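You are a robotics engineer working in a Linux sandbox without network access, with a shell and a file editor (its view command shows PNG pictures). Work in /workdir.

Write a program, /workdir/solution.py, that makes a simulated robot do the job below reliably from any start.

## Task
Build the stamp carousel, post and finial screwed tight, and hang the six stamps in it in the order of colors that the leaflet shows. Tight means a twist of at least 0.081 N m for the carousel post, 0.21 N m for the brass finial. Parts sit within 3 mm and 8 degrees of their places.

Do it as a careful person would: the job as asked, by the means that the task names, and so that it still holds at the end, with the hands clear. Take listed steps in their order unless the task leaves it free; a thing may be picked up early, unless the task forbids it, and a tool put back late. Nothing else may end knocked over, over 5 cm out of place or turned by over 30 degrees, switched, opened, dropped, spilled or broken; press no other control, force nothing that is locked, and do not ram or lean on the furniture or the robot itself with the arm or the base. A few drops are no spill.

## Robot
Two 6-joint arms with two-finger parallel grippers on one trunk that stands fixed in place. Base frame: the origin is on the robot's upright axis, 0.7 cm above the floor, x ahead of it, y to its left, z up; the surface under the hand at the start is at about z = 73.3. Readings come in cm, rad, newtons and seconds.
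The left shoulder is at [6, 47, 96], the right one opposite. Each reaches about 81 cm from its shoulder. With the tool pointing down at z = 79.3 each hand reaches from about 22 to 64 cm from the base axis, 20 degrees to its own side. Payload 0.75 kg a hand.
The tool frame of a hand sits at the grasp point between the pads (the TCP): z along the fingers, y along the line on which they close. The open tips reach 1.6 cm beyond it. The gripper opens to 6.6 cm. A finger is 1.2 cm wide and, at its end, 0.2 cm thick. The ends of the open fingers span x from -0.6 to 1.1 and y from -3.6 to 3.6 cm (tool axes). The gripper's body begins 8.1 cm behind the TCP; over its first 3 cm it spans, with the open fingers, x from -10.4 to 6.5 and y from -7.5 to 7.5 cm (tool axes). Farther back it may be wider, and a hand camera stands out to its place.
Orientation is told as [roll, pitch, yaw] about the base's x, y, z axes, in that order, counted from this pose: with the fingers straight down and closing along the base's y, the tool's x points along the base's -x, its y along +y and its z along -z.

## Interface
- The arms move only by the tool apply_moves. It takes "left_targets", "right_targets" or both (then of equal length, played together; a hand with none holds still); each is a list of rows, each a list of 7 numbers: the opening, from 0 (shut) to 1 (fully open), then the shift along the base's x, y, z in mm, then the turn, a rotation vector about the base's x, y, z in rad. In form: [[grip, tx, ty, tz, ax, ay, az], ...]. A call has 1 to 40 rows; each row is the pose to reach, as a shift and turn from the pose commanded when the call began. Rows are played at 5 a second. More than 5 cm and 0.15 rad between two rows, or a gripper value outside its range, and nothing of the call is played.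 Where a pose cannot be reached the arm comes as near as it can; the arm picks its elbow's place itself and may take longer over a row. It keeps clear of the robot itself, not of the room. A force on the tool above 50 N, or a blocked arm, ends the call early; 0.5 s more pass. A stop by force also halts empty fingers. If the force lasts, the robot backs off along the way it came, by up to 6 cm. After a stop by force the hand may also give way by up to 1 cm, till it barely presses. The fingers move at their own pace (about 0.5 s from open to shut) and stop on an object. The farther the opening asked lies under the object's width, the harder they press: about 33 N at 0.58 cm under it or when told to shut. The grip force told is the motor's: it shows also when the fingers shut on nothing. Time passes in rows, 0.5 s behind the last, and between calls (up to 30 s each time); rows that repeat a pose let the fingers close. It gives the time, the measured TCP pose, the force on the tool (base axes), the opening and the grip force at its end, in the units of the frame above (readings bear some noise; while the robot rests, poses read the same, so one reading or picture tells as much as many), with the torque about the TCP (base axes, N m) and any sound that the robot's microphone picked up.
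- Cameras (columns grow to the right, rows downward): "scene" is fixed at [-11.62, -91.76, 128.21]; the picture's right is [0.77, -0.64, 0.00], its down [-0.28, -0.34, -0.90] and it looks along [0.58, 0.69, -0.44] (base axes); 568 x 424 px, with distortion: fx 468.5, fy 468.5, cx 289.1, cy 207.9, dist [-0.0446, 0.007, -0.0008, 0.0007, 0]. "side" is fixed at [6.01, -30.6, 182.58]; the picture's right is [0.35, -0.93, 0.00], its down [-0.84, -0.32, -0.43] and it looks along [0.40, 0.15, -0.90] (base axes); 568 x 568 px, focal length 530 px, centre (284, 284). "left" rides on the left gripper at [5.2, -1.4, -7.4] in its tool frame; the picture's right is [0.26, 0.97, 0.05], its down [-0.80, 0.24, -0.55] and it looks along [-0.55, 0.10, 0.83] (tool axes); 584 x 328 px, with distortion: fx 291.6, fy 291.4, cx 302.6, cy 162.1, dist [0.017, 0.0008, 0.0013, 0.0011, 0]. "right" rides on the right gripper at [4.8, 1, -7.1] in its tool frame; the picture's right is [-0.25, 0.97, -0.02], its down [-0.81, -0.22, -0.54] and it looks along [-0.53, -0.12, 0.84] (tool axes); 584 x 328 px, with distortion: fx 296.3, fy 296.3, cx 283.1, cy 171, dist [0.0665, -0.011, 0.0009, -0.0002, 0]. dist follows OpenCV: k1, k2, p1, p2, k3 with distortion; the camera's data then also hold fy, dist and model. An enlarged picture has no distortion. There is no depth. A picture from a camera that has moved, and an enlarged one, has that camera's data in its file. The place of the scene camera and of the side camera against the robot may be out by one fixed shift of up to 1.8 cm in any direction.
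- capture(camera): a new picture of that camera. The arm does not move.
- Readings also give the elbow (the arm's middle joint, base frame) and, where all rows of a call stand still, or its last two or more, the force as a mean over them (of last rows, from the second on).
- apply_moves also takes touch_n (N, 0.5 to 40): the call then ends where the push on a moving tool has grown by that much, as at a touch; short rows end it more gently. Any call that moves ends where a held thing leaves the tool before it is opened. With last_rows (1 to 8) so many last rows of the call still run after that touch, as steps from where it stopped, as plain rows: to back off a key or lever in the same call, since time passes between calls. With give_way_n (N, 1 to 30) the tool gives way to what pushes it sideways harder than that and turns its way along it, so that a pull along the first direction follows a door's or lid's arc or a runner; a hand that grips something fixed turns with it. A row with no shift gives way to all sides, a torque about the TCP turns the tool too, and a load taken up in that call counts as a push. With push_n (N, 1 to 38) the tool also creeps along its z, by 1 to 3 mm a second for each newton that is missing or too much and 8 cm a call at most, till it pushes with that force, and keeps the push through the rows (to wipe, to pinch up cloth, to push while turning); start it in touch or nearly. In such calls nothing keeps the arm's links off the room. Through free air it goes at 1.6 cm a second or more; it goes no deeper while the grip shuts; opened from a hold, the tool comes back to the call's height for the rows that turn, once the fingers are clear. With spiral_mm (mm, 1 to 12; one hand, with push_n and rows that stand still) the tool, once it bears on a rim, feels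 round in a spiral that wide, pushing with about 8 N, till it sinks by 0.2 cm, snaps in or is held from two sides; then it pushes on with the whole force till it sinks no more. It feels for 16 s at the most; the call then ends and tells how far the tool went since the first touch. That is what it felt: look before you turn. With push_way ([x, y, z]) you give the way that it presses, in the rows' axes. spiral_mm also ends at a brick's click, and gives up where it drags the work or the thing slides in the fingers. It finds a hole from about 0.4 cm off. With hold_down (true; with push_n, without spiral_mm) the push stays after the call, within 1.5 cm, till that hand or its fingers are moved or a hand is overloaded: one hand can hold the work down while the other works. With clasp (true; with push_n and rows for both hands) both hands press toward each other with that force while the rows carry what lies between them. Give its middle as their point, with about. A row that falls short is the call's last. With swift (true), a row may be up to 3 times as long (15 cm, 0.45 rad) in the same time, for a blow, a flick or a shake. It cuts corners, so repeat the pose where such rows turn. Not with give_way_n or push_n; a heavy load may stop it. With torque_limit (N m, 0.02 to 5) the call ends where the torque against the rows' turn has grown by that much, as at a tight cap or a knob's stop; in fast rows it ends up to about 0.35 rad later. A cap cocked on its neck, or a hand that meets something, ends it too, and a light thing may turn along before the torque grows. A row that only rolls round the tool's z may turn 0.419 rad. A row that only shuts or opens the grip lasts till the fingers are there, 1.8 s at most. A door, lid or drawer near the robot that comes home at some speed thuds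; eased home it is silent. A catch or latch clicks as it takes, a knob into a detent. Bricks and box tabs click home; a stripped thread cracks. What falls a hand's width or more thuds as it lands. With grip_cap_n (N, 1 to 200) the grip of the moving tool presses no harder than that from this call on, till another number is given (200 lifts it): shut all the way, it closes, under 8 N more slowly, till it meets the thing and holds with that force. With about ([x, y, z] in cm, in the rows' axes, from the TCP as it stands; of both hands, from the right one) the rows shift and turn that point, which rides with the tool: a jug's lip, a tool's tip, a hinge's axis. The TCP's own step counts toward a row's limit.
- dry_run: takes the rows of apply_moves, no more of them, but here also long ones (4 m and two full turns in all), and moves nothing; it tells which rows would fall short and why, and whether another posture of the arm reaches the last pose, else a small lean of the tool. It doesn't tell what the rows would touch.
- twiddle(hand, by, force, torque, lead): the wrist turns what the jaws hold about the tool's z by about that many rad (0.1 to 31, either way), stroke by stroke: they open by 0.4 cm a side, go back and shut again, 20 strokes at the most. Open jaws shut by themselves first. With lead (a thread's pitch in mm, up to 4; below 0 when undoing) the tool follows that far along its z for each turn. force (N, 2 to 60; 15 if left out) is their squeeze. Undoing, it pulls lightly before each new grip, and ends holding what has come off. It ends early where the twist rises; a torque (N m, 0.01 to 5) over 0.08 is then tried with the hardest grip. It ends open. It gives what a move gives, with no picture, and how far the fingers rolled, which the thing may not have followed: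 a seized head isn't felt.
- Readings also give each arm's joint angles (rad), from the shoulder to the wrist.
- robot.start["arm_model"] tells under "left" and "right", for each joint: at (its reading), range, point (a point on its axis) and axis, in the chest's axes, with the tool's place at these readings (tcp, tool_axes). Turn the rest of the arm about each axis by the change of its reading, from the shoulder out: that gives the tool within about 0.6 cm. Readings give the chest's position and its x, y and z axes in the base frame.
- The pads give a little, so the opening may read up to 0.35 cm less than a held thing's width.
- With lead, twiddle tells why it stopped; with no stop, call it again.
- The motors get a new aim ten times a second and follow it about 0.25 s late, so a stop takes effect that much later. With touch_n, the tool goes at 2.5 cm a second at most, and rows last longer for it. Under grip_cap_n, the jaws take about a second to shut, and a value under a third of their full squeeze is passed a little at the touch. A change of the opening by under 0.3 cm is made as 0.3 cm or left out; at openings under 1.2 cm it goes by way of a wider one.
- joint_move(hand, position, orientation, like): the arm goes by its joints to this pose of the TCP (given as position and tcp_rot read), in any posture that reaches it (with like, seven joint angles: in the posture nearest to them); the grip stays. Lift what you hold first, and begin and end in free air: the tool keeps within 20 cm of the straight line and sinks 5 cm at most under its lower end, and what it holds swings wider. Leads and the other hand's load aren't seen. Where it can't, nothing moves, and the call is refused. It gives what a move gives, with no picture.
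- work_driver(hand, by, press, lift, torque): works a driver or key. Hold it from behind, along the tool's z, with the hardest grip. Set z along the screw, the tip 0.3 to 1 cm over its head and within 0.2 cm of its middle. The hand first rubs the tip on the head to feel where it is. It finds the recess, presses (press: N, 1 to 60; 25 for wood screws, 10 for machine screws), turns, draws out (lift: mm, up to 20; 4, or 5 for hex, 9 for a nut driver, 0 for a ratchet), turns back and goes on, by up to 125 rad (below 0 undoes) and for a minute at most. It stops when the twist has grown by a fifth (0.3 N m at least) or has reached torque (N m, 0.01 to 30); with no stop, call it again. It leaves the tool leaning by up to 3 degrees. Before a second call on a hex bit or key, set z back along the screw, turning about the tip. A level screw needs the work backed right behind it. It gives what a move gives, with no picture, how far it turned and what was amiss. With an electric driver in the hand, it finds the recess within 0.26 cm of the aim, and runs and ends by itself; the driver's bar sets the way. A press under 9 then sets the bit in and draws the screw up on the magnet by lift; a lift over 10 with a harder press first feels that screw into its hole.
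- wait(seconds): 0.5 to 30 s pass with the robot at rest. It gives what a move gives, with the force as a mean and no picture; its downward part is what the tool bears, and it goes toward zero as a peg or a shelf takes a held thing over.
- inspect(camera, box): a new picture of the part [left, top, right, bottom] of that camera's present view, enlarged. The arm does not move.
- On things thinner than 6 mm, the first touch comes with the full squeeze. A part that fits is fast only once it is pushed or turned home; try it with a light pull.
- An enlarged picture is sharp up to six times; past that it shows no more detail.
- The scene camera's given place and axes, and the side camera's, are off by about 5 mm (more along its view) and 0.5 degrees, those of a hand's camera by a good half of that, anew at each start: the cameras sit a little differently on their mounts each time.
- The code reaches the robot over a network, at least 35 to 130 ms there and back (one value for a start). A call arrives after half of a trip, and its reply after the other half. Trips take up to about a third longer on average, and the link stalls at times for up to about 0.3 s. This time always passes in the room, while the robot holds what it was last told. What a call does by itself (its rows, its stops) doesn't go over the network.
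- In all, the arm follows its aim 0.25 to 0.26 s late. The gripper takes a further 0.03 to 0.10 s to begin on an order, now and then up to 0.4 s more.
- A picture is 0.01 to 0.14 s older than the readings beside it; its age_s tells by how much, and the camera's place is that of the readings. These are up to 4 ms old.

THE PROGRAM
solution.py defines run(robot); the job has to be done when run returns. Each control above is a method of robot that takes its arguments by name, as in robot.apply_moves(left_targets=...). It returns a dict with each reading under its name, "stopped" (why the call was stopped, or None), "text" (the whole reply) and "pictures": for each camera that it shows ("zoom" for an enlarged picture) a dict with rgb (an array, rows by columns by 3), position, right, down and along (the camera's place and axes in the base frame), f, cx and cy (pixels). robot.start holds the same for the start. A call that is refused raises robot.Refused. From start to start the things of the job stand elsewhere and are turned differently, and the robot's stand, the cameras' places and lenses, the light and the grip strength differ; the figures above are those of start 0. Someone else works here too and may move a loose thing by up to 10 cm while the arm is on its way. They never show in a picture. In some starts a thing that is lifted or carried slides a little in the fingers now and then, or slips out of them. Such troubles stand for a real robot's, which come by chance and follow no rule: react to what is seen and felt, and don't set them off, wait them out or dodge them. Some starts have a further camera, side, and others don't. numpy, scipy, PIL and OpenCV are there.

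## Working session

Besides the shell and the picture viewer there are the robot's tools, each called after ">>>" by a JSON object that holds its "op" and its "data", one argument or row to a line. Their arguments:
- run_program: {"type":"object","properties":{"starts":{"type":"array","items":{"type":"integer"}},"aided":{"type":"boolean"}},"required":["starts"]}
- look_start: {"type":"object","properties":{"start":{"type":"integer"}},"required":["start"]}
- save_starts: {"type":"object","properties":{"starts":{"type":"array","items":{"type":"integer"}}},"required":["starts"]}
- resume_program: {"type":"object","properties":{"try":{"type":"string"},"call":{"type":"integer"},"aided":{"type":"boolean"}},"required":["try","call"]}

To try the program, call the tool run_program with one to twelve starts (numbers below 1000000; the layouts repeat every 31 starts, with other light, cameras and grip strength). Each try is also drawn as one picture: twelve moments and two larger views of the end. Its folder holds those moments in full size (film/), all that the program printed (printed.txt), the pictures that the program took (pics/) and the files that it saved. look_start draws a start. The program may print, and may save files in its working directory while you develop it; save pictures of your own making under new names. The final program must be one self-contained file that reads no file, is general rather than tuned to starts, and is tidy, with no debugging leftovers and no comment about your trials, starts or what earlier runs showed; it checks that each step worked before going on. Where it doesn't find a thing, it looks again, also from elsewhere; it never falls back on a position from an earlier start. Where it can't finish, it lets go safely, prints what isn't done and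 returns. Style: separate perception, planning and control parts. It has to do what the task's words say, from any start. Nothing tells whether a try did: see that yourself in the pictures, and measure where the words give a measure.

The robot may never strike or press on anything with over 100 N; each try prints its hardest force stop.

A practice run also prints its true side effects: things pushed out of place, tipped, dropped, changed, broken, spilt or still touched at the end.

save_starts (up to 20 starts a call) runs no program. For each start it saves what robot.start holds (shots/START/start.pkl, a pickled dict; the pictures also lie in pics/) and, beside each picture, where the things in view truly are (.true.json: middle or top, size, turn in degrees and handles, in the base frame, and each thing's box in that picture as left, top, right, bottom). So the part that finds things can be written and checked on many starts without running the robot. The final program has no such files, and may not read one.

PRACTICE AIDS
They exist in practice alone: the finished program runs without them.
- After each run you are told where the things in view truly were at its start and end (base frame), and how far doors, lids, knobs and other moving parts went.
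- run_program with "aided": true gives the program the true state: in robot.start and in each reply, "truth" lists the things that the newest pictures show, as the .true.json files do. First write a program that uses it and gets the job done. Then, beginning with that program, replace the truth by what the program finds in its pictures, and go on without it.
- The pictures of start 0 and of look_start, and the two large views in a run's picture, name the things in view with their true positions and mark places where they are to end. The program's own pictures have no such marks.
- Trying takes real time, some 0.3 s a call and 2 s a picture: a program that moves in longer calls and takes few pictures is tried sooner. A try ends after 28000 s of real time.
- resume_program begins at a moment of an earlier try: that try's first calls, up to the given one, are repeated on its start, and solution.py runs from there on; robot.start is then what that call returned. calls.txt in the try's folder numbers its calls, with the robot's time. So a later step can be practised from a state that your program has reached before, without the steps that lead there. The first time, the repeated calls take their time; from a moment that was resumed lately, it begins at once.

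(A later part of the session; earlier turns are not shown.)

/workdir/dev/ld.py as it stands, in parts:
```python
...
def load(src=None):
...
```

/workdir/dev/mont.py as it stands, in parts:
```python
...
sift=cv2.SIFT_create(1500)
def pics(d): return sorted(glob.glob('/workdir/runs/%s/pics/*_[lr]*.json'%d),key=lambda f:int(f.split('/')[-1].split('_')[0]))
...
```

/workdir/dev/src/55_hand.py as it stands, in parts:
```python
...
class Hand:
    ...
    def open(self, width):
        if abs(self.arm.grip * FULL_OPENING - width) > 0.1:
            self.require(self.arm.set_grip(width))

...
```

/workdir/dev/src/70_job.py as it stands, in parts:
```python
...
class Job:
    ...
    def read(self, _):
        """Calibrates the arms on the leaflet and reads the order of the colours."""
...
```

```bash
cd /workdir/dev; cat chk.py; echo ----; cat mont.py; echo ----; python3 chk.py <<'E'
131 76.2 83.2 89.8 31.6 -4.6 88.0 99 27.6 -7.8 128 32.4 -9.7 -171 36.3 -6.4 -106 35.6 -1.4 129 30.8 0.4 -171 26.9 -2.8 -111
132 76.1 82.8 89.0 31.7 -6.2 87.3 136 30.5 -10.8 -13 35.1 -9.5 46 36.3 -4.8 105 32.8 -1.5 166 28.2 -2.9 -134 27.0 -7.6 106
133 76.1 83.9 91.0 39.5 -9.1 89.1 18 38.4 -14.6 168 43.6 -12.9 47 44.7 -7.4 -72 40.7 -3.7 169 35.3 -5.5 49 34.1 -10.9 106
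134 76.0 82.6 88.7 36.5 -7.8 87.1 109 33.4 -11.4 -41 38.1 -12.3 -158 41.2 -8.7 79 39.6 -4.2 140 35.0 -3.3 -162 31.8 -6.9 -102
135 75.3 82.1 88.3 40.8 -9.1 86.7 48 37.6 -12.7 -40 42.4 -13.7 -161 45.6 -10.1 -105 44.2 -5.4 136 39.3 -4.4 -161 36.1 -8.1 -104
136 76.1 82.8 88.9 36.3 -8.4 87.3 -141 32.6 -11.4 -53 37.0 -13.0 -168 40.8 -10.0 -111 40.0 -5.4 129 35.5 -3.6 -173 31.8 -6.7 68
137 76.4 83.3 89.6 36.9 -10.6 87.9 -90 32.6 -13.0 121 36.9 -15.5 -1 41.2 -13.1 -121 41.2 -8.2 119 37.0 -5.7 0 32.7 -8.1 -120
138 75.5 83.2 90.2 37.6 -7.1 88.3 -60 34.8 -11.9 153 40.3 -11.9 30 43.0 -7.1 -89 40.3 -2.4 -29 34.9 -2.4 -151 32.0 -7.2 -92
139 74.9 81.9 88.3 33.4 -5.7 86.6 21 32.6 -10.6 171 37.2 -8.9 -130 38.1 -3.9 113 34.2 -0.8 171 29.5 -2.6 50 28.8 -7.5 -69
140 75.3 82.4 88.9 33.4 -6.8 87.1 166 29.8 -10.5 136 34.8 -11.7 15 38.3 -8.1 76 36.9 -3.2 136 32.0 -2.0 -164 28.5 -5.6 75
271 75.1 82.3 89.0 45.7 -11.1 87.2 -6 42.7 -15.3 -36 47.8 -15.8 -159 50.9 -11.7 -95 48.7 -6.9 -37 43.6 -6.4 -156 40.5 -10.6 -98
277 75.5 82.2 88.3 29.4 -8.9 86.7 -101 28.5 -13.6 -10 33.0 -12.0 -132 33.9 -7.3 -73 30.3 -4.2 -10 25.8 -5.7 49 24.9 -10.5 -72
E
python3 mont.py <<'E'
068_start131 31.6 -4.6 88.0
068_start132 31.7 -6.2 87.3
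068_start133 39.5 -9.1 89.1
068_start134 36.5 -7.8 87.1
068_start135 40.8 -9.1 86.7
068_start136 36.3 -8.4 87.3
068_start137 36.9 -10.6 87.9
068_start138 37.6 -7.1 88.3
068_start139 33.4 -5.7 86.6
068_start140 33.4 -6.8 87.1
068_start271 45.7 -11.1 87.2
068_start277 29.4 -8.9 86.7
E
cp ../solution.py final_068.py; cp -r src src_068
```

```text
import sys,numpy as np
w=lambda a,p:(a+p/2)%p-p/2
for line in sys.stdin:
    v=line.split()
    if not v: continue
    s=v[0];v=np.array(v[1:],float)
    fz,pz,nz=v[:3];d=v[3:7];S=v[7:].reshape(6,3)
    sc=(d[2]-fz)/12.15
    rel=S[:,:2]-d[:2];a=np.degrees(np.arctan2(rel[:,1],rel[:,0]));da=w(a-d[3],60)
    off=np.hypot(np.radians(da)*52*sc,(np.linalg.norm(rel,axis=1)-5.2*sc)*10)
    print(s,'scale %.2f'%sc,'worst mm %.1f'%off.max(),'yaw %d'%abs(w(S[:,2]-(a-da)-90,180)).max(),'order',(np.diff(a)%360/60).round().astype(int),'post %.2f finial %.2f'%((pz-fz)/sc,(nz-d[2])/sc))
----
import sys,glob,json,cv2,numpy as np
tiles=[]
sift=cv2.SIFT_create(1500)
def pics(d): return sorted(glob.glob('/workdir/runs/%s/pics/*_[lr]*.json'%d),key=lambda f:int(f.split('/')[-1].split('_')[0]))
f0=pics('053_start107');f0=max(f0[2:22],key=lambda f:abs(json.load(open(f))['down'][2]))
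r=cv2.imread(f0[:-4]+'png')
if json.load(open(f0))['down'][2]>0: r=r[::-1,::-1].copy()
c=(np.array([[492,441],[595,462],[594,550],[472,545]])-[434,400])*1.64+[100,0]
ref=cv2.warpPerspective(r,cv2.getPerspectiveTransform(c.astype(np.float32),np.float32([[0,0],[420,0],[420,300],[0,300]])),(420,300))
K,D=sift.detectAndCompute(ref,None)
def panel(fs):
    out=[]
    for f in fs[2:22]:
        im=cv2.resize(cv2.imread(f[:-4]+'png'),None,fx=2,fy=2);k,d=sift.detectAndCompute(im,None)
        m=[a for a,b in cv2.BFMatcher().knnMatch(d,D,2) if a.distance<.75*b.distance]
        if len(m)<25: continue
        H,ok=cv2.findHomography(np.float32([k[a.queryIdx].pt for a in m]),np.float32([K[a.trainIdx].pt for a in m]),cv2.RANSAC,2)
        if ok.sum()>22: out.append(cv2.warpPerspective(im,H,(420,300))[150:300,290:420])
    out=sorted(out,key=lambda o:-o.mean())[:7]
    return cv2.resize(np.median(out,0).astype(np.uint8),(174,200))
for line in sys.stdin:
    d,x,y,z=line.split();P=np.array([x,y,z],float)
    fs=sorted(glob.glob('/workdir/runs/%s/pics/*_[lr]*.json'%d),key=lambda f:int(f.split('/')[-1].split('_')[0]))
    J=[json.load(open(f)) for f in fs]
    def proj(j,p):
        v=p-np.array(j['position']);z=v@j['along'];return np.stack([v@j['right']/z*j['f']+j['cx'],v@j['down']/z*j['f']+j['cy']],-1)
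    k=min(range(2,22),key=lambda k:J[k]['down'][2]*-1 if False else -abs(J[k]['down'][2]))
    a=cv2.imread(fs[k][:-4]+'png')
    if J[k]['down'][2]>0: a=a[::-1,::-1]
    a=panel(fs)
    best=min(range(len(fs)-9,len(fs)),key=lambda k:np.linalg.norm(proj(J[k],P)-[292,110]))
    g=np.linspace(8,-8,200);G=P+np.stack([*np.meshgrid(g,g,indexing='ij'),np.full((200,200),1.0)],-1)
    b=cv2.remap(cv2.imread(fs[best][:-4]+'png'),proj(J[best],G).astype(np.float32),None,cv2.INTER_LINEAR)
    t=np.ascontiguousarray(np.hstack([a,b]));cv2.putText(t,d.split('start')[1],(2,16),0,.6,(0,0,255),2);tiles.append(t)
while len(tiles)%3: tiles.append(tiles[0]*0)
cv2.imwrite('/workdir/view/order.png',np.vstack([np.hstack(tiles[i:i+3]) for i in range(0,len(tiles),3)]))
----
131 scale 0.97 worst mm 1.1 yaw 5 order [1 1 1 1 1] post 7.21 finial 1.85
132 scale 0.92 worst mm 1.2 yaw 1 order [1 1 1 1 1] post 7.27 finial 1.84
133 scale 1.07 worst mm 1.4 yaw 2 order [1 1 1 1 1] post 7.29 finial 1.78
134 scale 0.91 worst mm 0.5 yaw 3 order [1 1 1 1 1] post 7.22 finial 1.75
135 scale 0.94 worst mm 1.5 yaw 3 order [1 1 1 1 1] post 7.25 finial 1.71
136 scale 0.92 worst mm 1.4 yaw 3 order [1 1 1 1 1] post 7.27 finial 1.74
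137 scale 0.95 worst mm 1.0 yaw 1 order [1 1 1 1 1] post 7.29 finial 1.80
138 scale 1.05 worst mm 1.6 yaw 3 order [1 1 1 1 1] post 7.31 finial 1.80
139 scale 0.96 worst mm 1.0 yaw 2 order [1 1 1 1 1] post 7.27 finial 1.77
140 scale 0.97 worst mm 1.1 yaw 1 order [1 1 1 1 1] post 7.31 finial 1.85
271 scale 1.00 worst mm 0.8 yaw 3 order [1 1 1 1 1] post 7.23 finial 1.81
277 scale 0.92 worst mm 0.6 yaw 2 order [1 1 1 1 1] post 7.27 finial 1.74Traceback (most recent call last):
  File "/workdir/dev/mont.py", line 5, in <module>
    f0=pics('053_start107');f0=max(f0[2:22],key=lambda f:abs(json.load(open(f))['down'][2]))
                               ~~~^^^^^^^^^^^^^^^^^^^^^^^^^^^^^^^^^^^^^^^^^^^^^^^^^^^^^^^^^^
ValueError: max() iterable argument is empty
```

View /workdir/view/order.png

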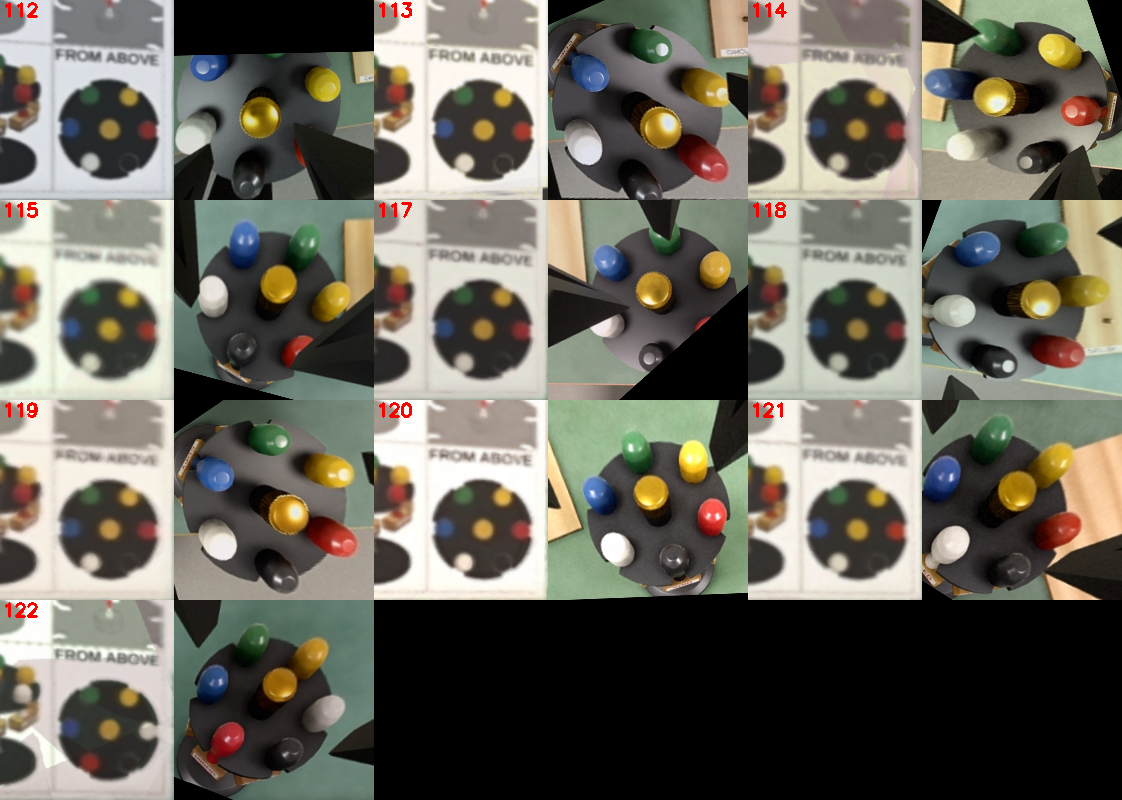

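```bash
cd /workdir/runs; ls 053_start107 053_start107/pics | head; for d in 057_start122 062_start147 067_start153 068_*; do echo $d $(ls $d/pics | wc -l); done; cd ../dev; python3 - <<'E'
import glob,json,cv2
fs=sorted(glob.glob('/workdir/runs/068_start138/pics/*_[lr]*.json'),key=lambda f:int(f.split('/')[-1].split('_')[0]))
f0=max(fs[2:22],key=lambda f:abs(json.load(open(f))['down'][2]));r=cv2.imread(f0[:-4]+'png')
if json.load(open(f0))['down'][2]>0: r=r[::-1,::-1].copy()
cv2.imwrite('leaf_ref_src.png',r);cv2.imwrite('../view/ref.png',cv2.resize(r,None,fx=2,fy=2));print(f0)
E
```

```text
053_start107:
calls.txt
film.png
printed.txt
solution.py
057_start122 0
062_start147 858
067_start153 294
068_start131 276
068_start132 268
068_start133 284
068_start134 298
068_start135 324
068_start136 374
068_start137 472
068_start138 318
068_start139 300
068_start140 432
068_start271 410
068_start277 286
/workdir/runs/068_start138/pics/072_right.jsonls: cannot access '053_start107/pics': No such file or directory
ls: cannot access '057_start122/pics': No such file or directory
```

View /workdir/view/ref.png

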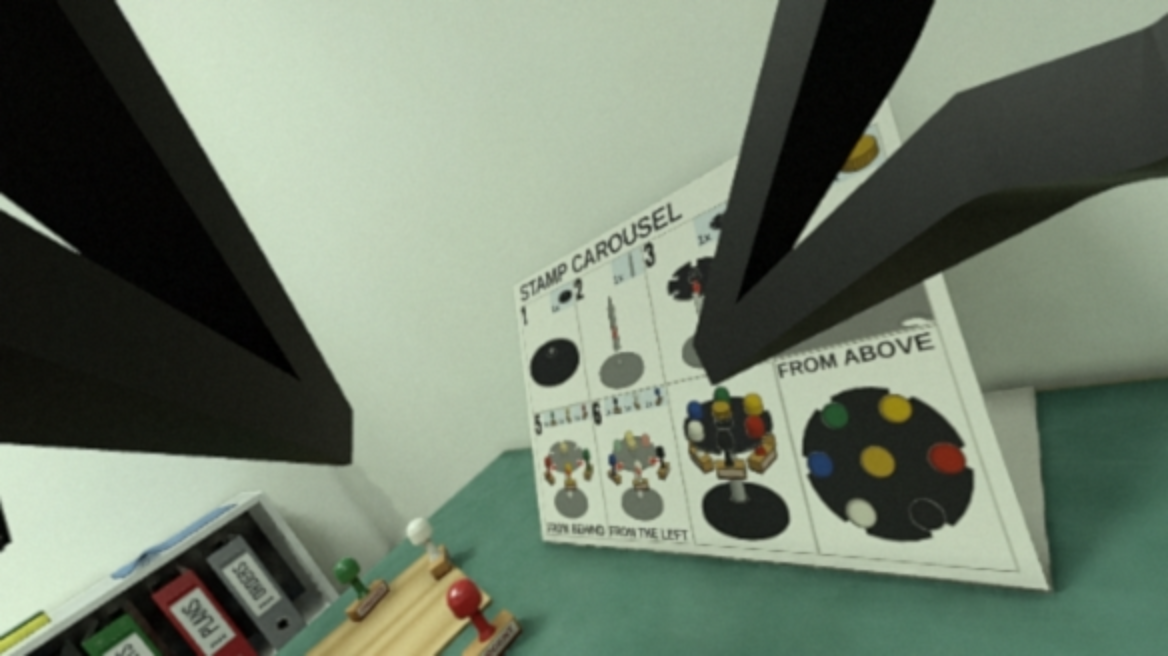

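```bash
cd /workdir/dev; rm ../view/order.png; python3 - <<'E'
import cv2,numpy as np,glob
r=cv2.imread('../view/ref.png');sift=cv2.SIFT_create(1500)
ref=cv2.warpPerspective(r,cv2.getPerspectiveTransform(np.float32([[515,287],[880,80],[1050,588],[543,540]]),np.float32([[0,0],[420,0],[420,300],[0,300]])),(420,300))
for it in range(2):
    K,D=sift.detectAndCompute(ref,None);out=[]
    fs=sorted(glob.glob('/workdir/runs/068_start138/pics/*_[lr]*.png'),key=lambda f:int(f.split('/')[-1].split('_')[0]))
    for f in fs[2:22]:
        im=cv2.resize(cv2.imread(f),None,fx=2,fy=2);k,d=sift.detectAndCompute(im,None)
        m=[a for a,b in cv2.BFMatcher().knnMatch(d,D,2) if a.distance<.75*b.distance]
        if len(m)<25: continue
        H,ok=cv2.findHomography(np.float32([k[a.queryIdx].pt for a in m]),np.float32([K[a.trainIdx].pt for a in m]),cv2.RANSAC,2)
        if ok.sum()>22: out.append(cv2.warpPerspective(im,H,(420,300)))
    ref=np.median(out,0).astype(np.uint8);print(len(out))
cv2.imwrite('leaf_ref.png',ref)
s=open('mont.py').read();a=s.index("f0=pics('053");b=s.index('K,D=sift')
open('mont.py','w').write(s[:a]+"ref=cv2.imread('/workdir/dev/leaf_ref.png')\n"+s[b:])
E
python3 mont.py <<'E'
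068_start131 31.6 -4.6 88.0
068_start132 31.7 -6.2 87.3
068_start133 39.5 -9.1 89.1
068_start134 36.5 -7.8 87.1
068_start135 40.8 -9.1 86.7
068_start136 36.3 -8.4 87.3
068_start137 36.9 -10.6 87.9
068_start138 37.6 -7.1 88.3
068_start139 33.4 -5.7 86.6
068_start140 33.4 -6.8 87.1
068_start271 45.7 -11.1 87.2
068_start277 29.4 -8.9 86.7
E
```

```text
20
20
```

View /workdir/view/order.png

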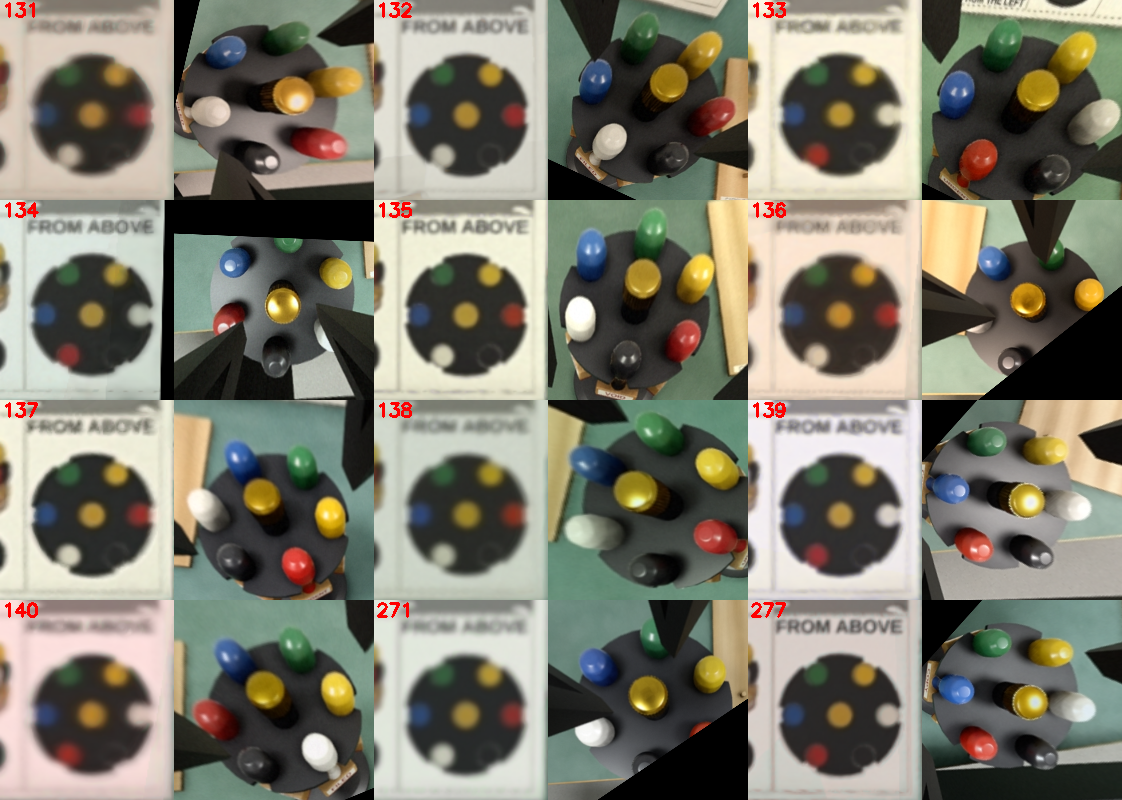

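```bash
cd /workdir/dev; cat sheet.py pick.py; ls ../runs/068_start137/pics | grep png | sed 's/.png//' | sort -n | tr '\n' ' ' | sed 's/_left/L/g;s/_right/R/g'; echo; sed -n '1,3p;700,705p' ../runs/068_start137/calls.txt | cut -c1-200
```

```text
import sys,glob,cv2,numpy as np
d,a,b,out=sys.argv[1],int(sys.argv[2]),int(sys.argv[3]),sys.argv[4]
n=lambda f:int(f.split('/')[-1].split('_')[0])
fs=[f for f in sorted(glob.glob('/workdir/runs/%s/pics/*_[lr]*.png'%d),key=n) if a<=n(f)<=b]
T=[]
for f in fs:
    t=cv2.resize(cv2.imread(f),(146,82));cv2.putText(t,f.split('/')[-1][:-4][:6],(2,12),0,.4,(0,0,255),1);T.append(t)
W=12
while len(T)%W:T.append(T[0]*0)
cv2.imwrite(out,np.vstack([np.hstack(T[i:i+W]) for i in range(0,len(T),W)]))
print(len(fs))
import sys,glob,cv2,numpy as np
d,out=sys.argv[1],sys.argv[2]
T=[]
for n in sys.argv[3:]:
    f=glob.glob('/workdir/runs/%s/pics/%03d_*.png'%(d,int(n)))[0]
    t=cv2.resize(cv2.imread(f),(584,328));cv2.putText(t,f.split('/')[-1][:-4],(2,16),0,.6,(0,0,255),2);T.append(t)
while len(T)%3:T.append(T[0]*0)
cv2.imwrite('/workdir/view/'+out,np.vstack([np.hstack(T[i:i+3]) for i in range(0,len(T),3)]))
000L 000R 000_scene 000_side 009L 013L 017L 020L 024L 028L 031L 035L 039L 045L 050R 053R 057R 061R 065R 069R 073R 077R 080R 085R 094L 097L 101L 104L 107L 111L 114L 117L 121L 124L 127L 132R 135R 138R 142R 145R 148R 151R 155R 158R 161R 165R 171R 175R 202R 207R 211R 215R 219R 222R 239R 244R 257R 270R 285R 319R 338R 353R 356R 360R 364R 368R 372R 376R 383R 388R 395R 404R 417R 440R 444R 448R 453R 456R 464R 469R 483R 496R 511R 526R 566R 594R 607R 629R 633R 637R 649R 652R 663R 667R 672R 676R 680R 685R 694R 699L 703L 710L 713L 726R 730R 736R 740R 744R 750R 759R 763L 767L 771L 776L 780L 783L 791R 795L 799L 803L 807L 811L 822L 834R 838R 842R 855R 858R 862R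 866R 881L 886L 890L 895L 898L 902L 911L 924R 930R 933R 953R 957R 960R 963R 966R 971L 976R 980R 984R 989R 999R 1004R 1008R 1015R 1027R 1031R 1035R 1040R 1056R 1063L 1066L 1069L 1072L 1075L 1078L 1081L 1084L 1087L 1090L 1093L 1097R 1100R 1103R 1106R 1109R 1112R 1115R 1118R 1121R 1124R 1127R 1132L 1135L 1138L 1141L 1144L 1147L 1150L 1153L 1156L 1159L 1162L 1166R 1169R 1172R 1175R 1178R 1181R 1184R 1187R 1190R 1193R 1196R 1202R 1206R 1217R 1227R 1231R 1235R 1246R 1261R 1265R 1269R 1274R 1283R 1287R 1291R 1297R 1309R 1314L 1318L 1332L 1347L 1352R 1356R 1362R 1371R 1375R 1378R 1407R 1411R 1414R 1417R 1420R 1424L 1428R 
1 1.6 s apply_moves
2 4.1 s apply_moves
3 5.5 s apply_moves
700 979.9 s apply_moves
701 981.6 s apply_moves
702 983.0 s apply_moves
703 984.4 s apply_moves
704 988.6 s apply_moves
705 989.7 s wait
```

```bash
cd /workdir/dev; python3 sheet.py 068_start137 625 1430 ../view/sh.png
```

```text
149
```

View /workdir/view/sh.png

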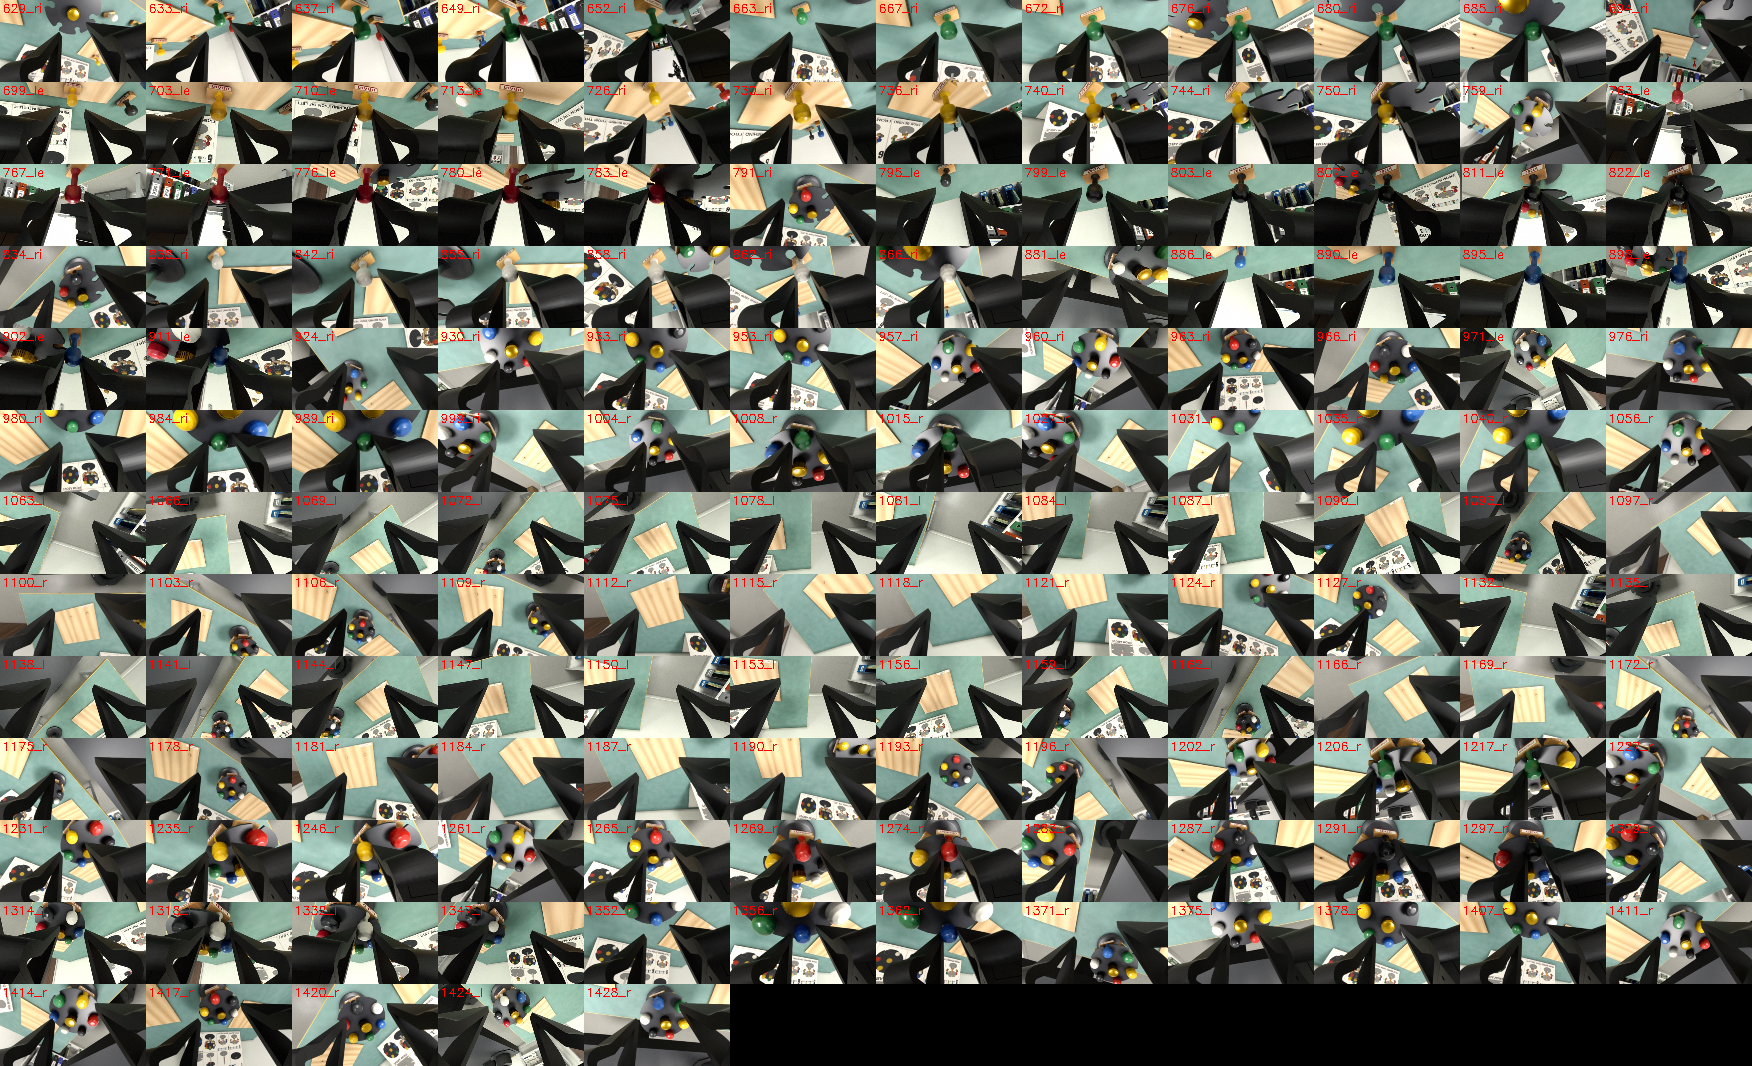

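>>> {"op": "save_starts", "data": {
  "starts": [137,140]
}}

```text
shots/137: start.pkl, pics/000_scene.true.json, pics/000_right.true.json, pics/000_left.true.json, pics/000_side.true.json
shots/140: start.pkl, pics/000_scene.true.json, pics/000_right.true.json, pics/000_left.true.json, pics/000_side.true.json
```

```bash
cd /workdir/dev; python3 pick.py 068_start137 p.png 924 930 933 953 957 960 963 966 971 976 999 1411
```

```text
(no output)
```

View /workdir/view/p.png

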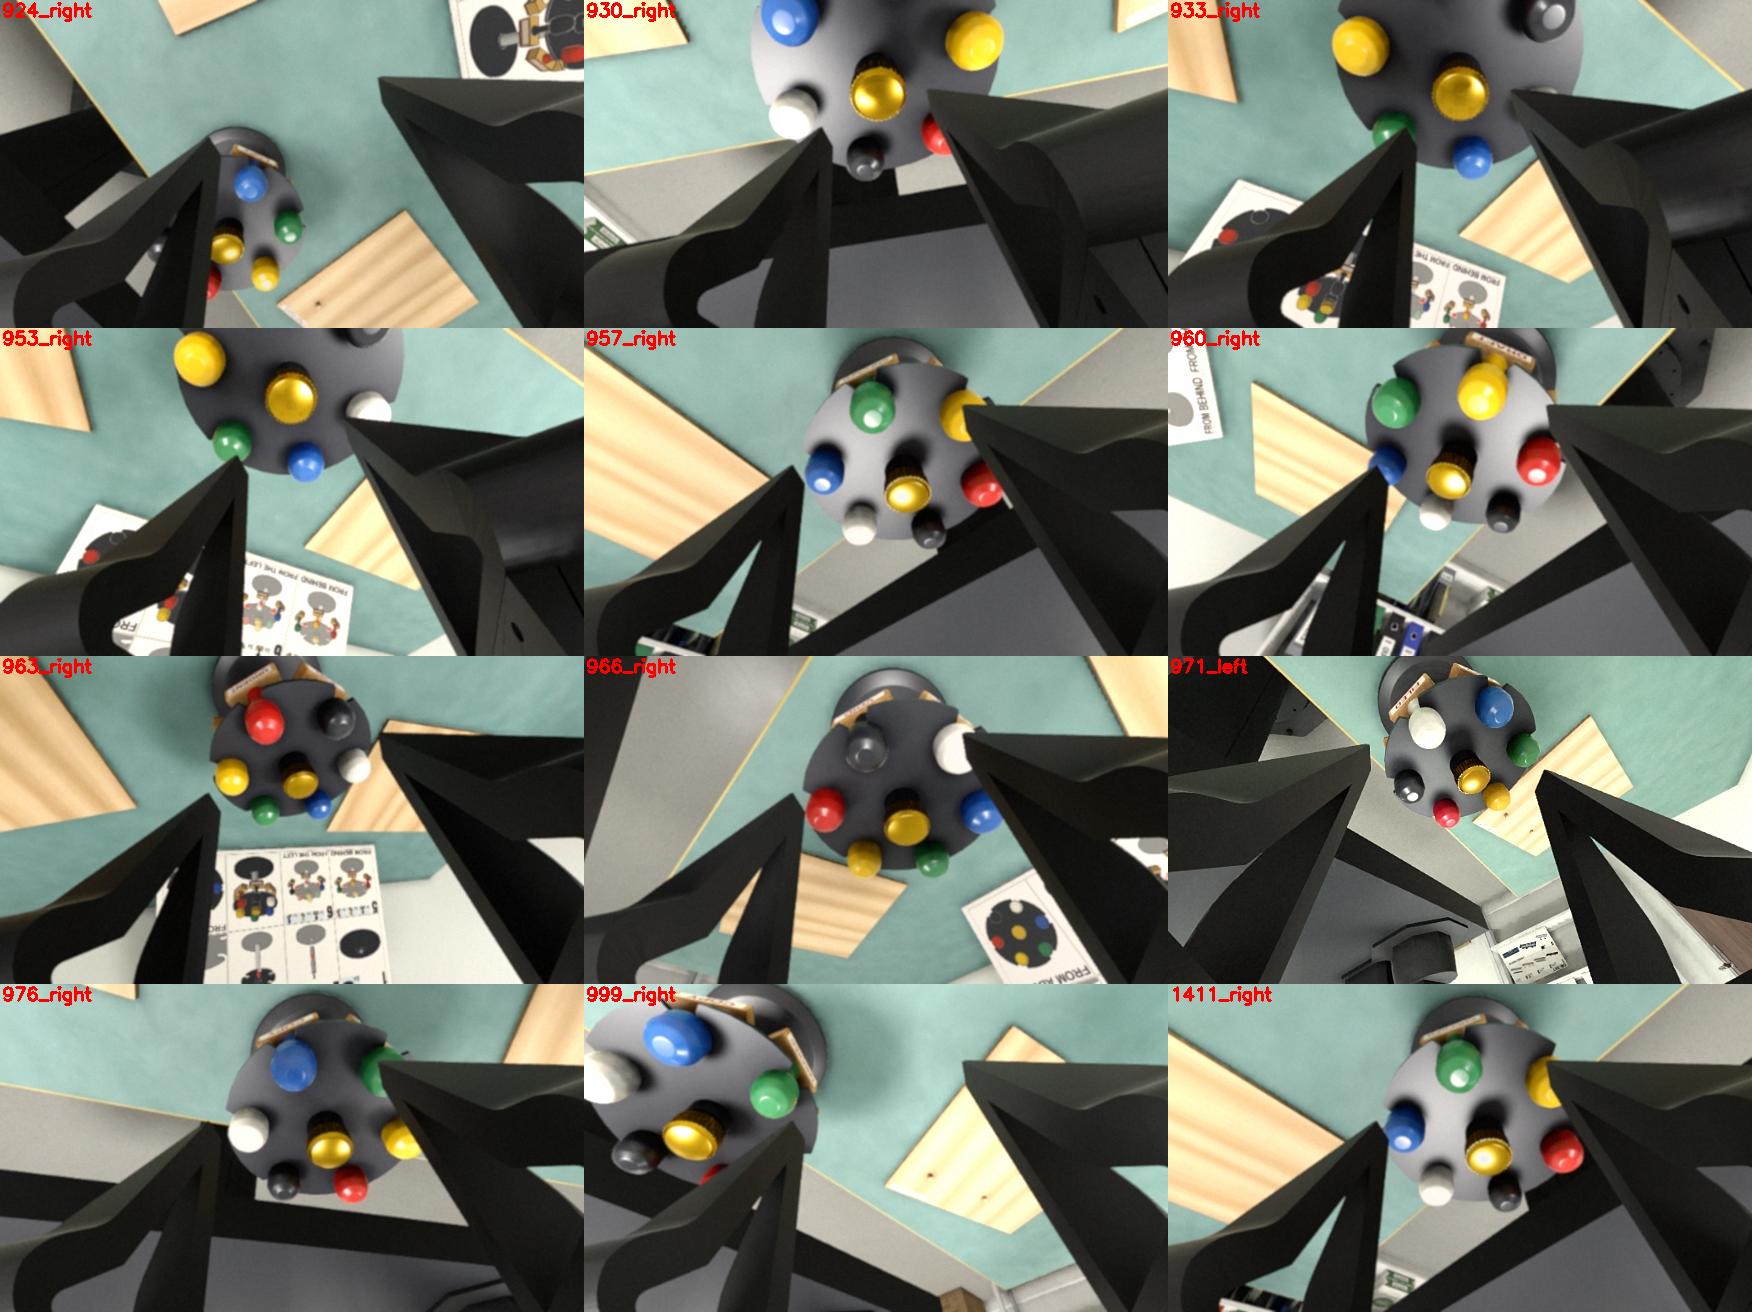

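```bash
cd /workdir; ls -la; cmp solution.py dev/final_068.py && echo same; wc -l solution.py; ls runs 2>/dev/null | tail -20; ls dev | head -100
```

```text
total 176
drwxr-xr-x   9 agent agent   4096 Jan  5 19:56 .
drwxr-xr-x  22 root  root    4096 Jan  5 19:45 ..
drwxr-xr-x   2 agent agent   4096 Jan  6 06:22 __pycache__
drwxr-xr-x   7 agent agent   4096 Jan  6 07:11 dev
drwxr-xr-x   2 agent agent   4096 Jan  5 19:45 pics
drwxr-xr-x 274 agent agent  12288 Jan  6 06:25 runs
drwxr-xr-x  60 agent agent   4096 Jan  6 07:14 shots
-rw-r--r--   1 agent agent 134133 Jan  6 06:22 solution.py
drwxr-xr-x   3 agent agent   4096 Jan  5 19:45 start0
drwxr-xr-x   2 agent agent   4096 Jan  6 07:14 view
same
2688 solution.py
065_start153
066_start147
067_start147
067_start153
067_start209
067_start215
067_start240
067_start246
068_start131
068_start132
068_start133
068_start134
068_start135
068_start136
068_start137
068_start138
068_start139
068_start140
068_start271
068_start277
_sol.py
base0.py
build.sh
cand_067.py
chk.py
cr.py
e.py
e1.py
e2.py
e3.py
e4.py
ed.py
fb.py
final_053.py
final_062.py
final_068.py
fitk.py
fitk2.py
fric.py
h2.py
h3.py
h_back.py
h_draw.py
h_drop.py
h_dry.py
h_foot.py
h_log.py
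h_mess.py
h_one.py
h_topple.py
h_wrist.py
h_yaw.py
ld.py
leaf_ref.png
leaf_ref_src.png
leafpose.py
lg.sh
mkrev.py
mont.py
nsteps.txt
pick.py
probe122.py
probe_stand.py
resume.txt
reviews.pkl
s2.py
sheet.py
sm.sh
src
src_053
src_062
src_068
src_bak8
stiff.py
stiff2.py
summ.py
t1.py
t10.py
t11.py
t12.py
t122.py
t122b.py
t122c.py
t13.py
t14.py
t147.py
t147r.py
t15.py
t153.py
t153b.py
t153c.py
t16.py
t17.py
t18.py
t2.py
t20.py
t21.py
t22.py
t23.py
t24.py
t25.py
t26.py
t27.py
t28.py
t29.py
t3.py
t30.py
t31.py
t32.py
t33.py
t34.py
t35.py
t36.py
t37.py
t38.py
t39.py
t4.py
t40.py
t41.py
t5.py
```

```bash
cd /workdir/runs; for s in 131 132 133 134 135 136 137 138 139 140 271 277; do echo "=== $s"; cat 068_start$s/printed.txt | head -30; wc -l 068_start$s/calls.txt; ls 068_start$s/pics | wc -l; done
```

```text
=== 131
The carousel is built and the stamps hang in it.
870 068_start131/calls.txt
276
=== 132
The carousel is built and the stamps hang in it.
865 068_start132/calls.txt
268
=== 133
The carousel is built and the stamps hang in it.
835 068_start133/calls.txt
284
=== 134
The carousel is built and the stamps hang in it.
1037 068_start134/calls.txt
298
=== 135
The carousel is built and the stamps hang in it.
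1019 068_start135/calls.txt
324
=== 136
Trouble: the right arm stopped: stopped in row 6 (right hand): the held thing left the tool; the commanded pose is now the measured one.
The carousel is built and the stamps hang in it.
1317 068_start136/calls.txt
374
=== 137
Trouble: the green stamp does not sit well.
The carousel is built and the stamps hang in it.
1365 068_start137/calls.txt
472
=== 138
The carousel is built and the stamps hang in it.
899 068_start138/calls.txt
318
=== 139
The carousel is built and the stamps hang in it.
997 068_start139/calls.txt
300
=== 140
Trouble: the left arm has no free way.
The carousel is built and the stamps hang in it.
1158 068_start140/calls.txt
432
=== 271
Trouble: the right arm stopped: stopped in row 6 (right hand): the held thing left the tool; the commanded pose is now the measured one.
The carousel is built and the stamps hang in it.
1221 068_start271/calls.txt
410
=== 277
The carousel is built and the stamps hang in it.
947 068_start277/calls.txt
286
```

```bash
cd /workdir/dev; ls src; wc -l src/*; cat build.sh; cat ld.py; cat t147r.py
```

```text
00_head.py
10_geom.py
15_shapes.py
20_views.py
25_fit.py
30_leaflet.py
35_scene.py
40_plan.py
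42_viewpoints.py
44_transfers.py
50_arm.py
55_hand.py
60_skills.py
70_job.py
    43 src/00_head.py
   159 src/10_geom.py
   173 src/15_shapes.py
   210 src/20_views.py
   199 src/25_fit.py
    65 src/30_leaflet.py
   436 src/35_scene.py
    84 src/40_plan.py
    48 src/42_viewpoints.py
   297 src/44_transfers.py
   201 src/50_arm.py
   236 src/55_hand.py
   295 src/60_skills.py
   242 src/70_job.py
  2688 total
#!/bin/bash
# usage: build.sh [extra files appended]
cd /workdir/dev; cat src/*.py "$@" > /workdir/solution.py; python3 -m py_compile /workdir/solution.py && wc -l /workdir/solution.py
import sys,types,pickle,glob,os,numpy as np
def load(src=None):
    code=''.join(open(f).read() for f in sorted(glob.glob('/workdir/dev/%s/*.py'%(src or 'src'))))
    m=types.ModuleType('solution');exec(compile(code,'sol','exec'),m.__dict__)
    m.Thing.__setstate__=lambda s,x:s.__init__(*x)
    class U(pickle.Unpickler):
        def find_class(self,mod,name):
            if hasattr(m,name) and not mod.startswith(('numpy','scipy','builtins','itertools','collections')): return getattr(m,name)
            return super().find_class(mod,name)
    m.undump=lambda f:U(open('/workdir/runs/'+f,'rb')).load()
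    np.set_printoptions(precision=2,suppress=True,linewidth=200)
    return m
from ld import *
import json,time
m=load();globals().update(m.__dict__)
job,T=undump('063_start147/ck_1062.pkl');sc=job.scene
def view(n,run='062_start147'):
    f=glob.glob('/workdir/runs/%s/pics/%03d_*.json'%(run,n))[0];side=f.split('_')[-1][:-5];arm=job.hands[side].arm
    p=json.load(open(f));p['rgb']=cv2.imread(f[:-4]+'png')[...,::-1]
    return View(p,arm.errors,arm.kinematics.solve(stated_pose(p)@inverse(arm.mount)),arm.mount,6.6)
d=sc.things['disc'];print(d.pose[:3,3],np.degrees(azimuth(d.pose[:3,0])),job.seats)
sc.put(d.at(turned(shifted(d.pose,[44.4-42.1,-10.0+10.5,0]),np.radians(17)*UP)))
sc.measure_carousel([view(738)],0.6);d=sc.things['disc'];print(d.pose[:3,3],np.degrees(azimuth(d.pose[:3,0])))
num=job.seats['green'];L=[]
for n in (775,800,826,926,948,976,1144,1169,1197,1294):
    v=view(n);sc.measure_carousel([v],0.4)
    st=sc.things['green'].at(sc.seat(num));oth=sc.others('green')
    pr=EdgeProbes(v,st,oth,60);mo=norm(pr.jacobian[:,5])*np.sqrt(pr.share/max(len(pr.points),1))
    xs,ys=np.arange(-1.9,1.9,0.03),np.arange(-0.8,0.8,0.03)+1.2*np.sign(st.own(v.eye)[1])
    im,mask=laid_flat(v,st.points(box(xs,ys,[BLOCK_TOP])).reshape(len(xs),-1,3),oth)
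    print(n,'worth %.2f'%(mo*min(share_in_sight(v,sc.things['disc'],sc.others('disc')),.45)-1.5-0.5*lean(v.tool,-UP)),'eye',st.own(v.eye),'mask %.2f edge %.2f'%(mask.mean(),mask[:,22:30].mean()),'turn',np.degrees(block_turn(v,st,oth)))
    L.append(cv2.resize(np.vstack([im,im*mask[...,None]]).astype(np.uint8)[...,::-1],None,fx=2,fy=2))
cv2.imwrite('../view/bt.png',np.hstack(L))
```

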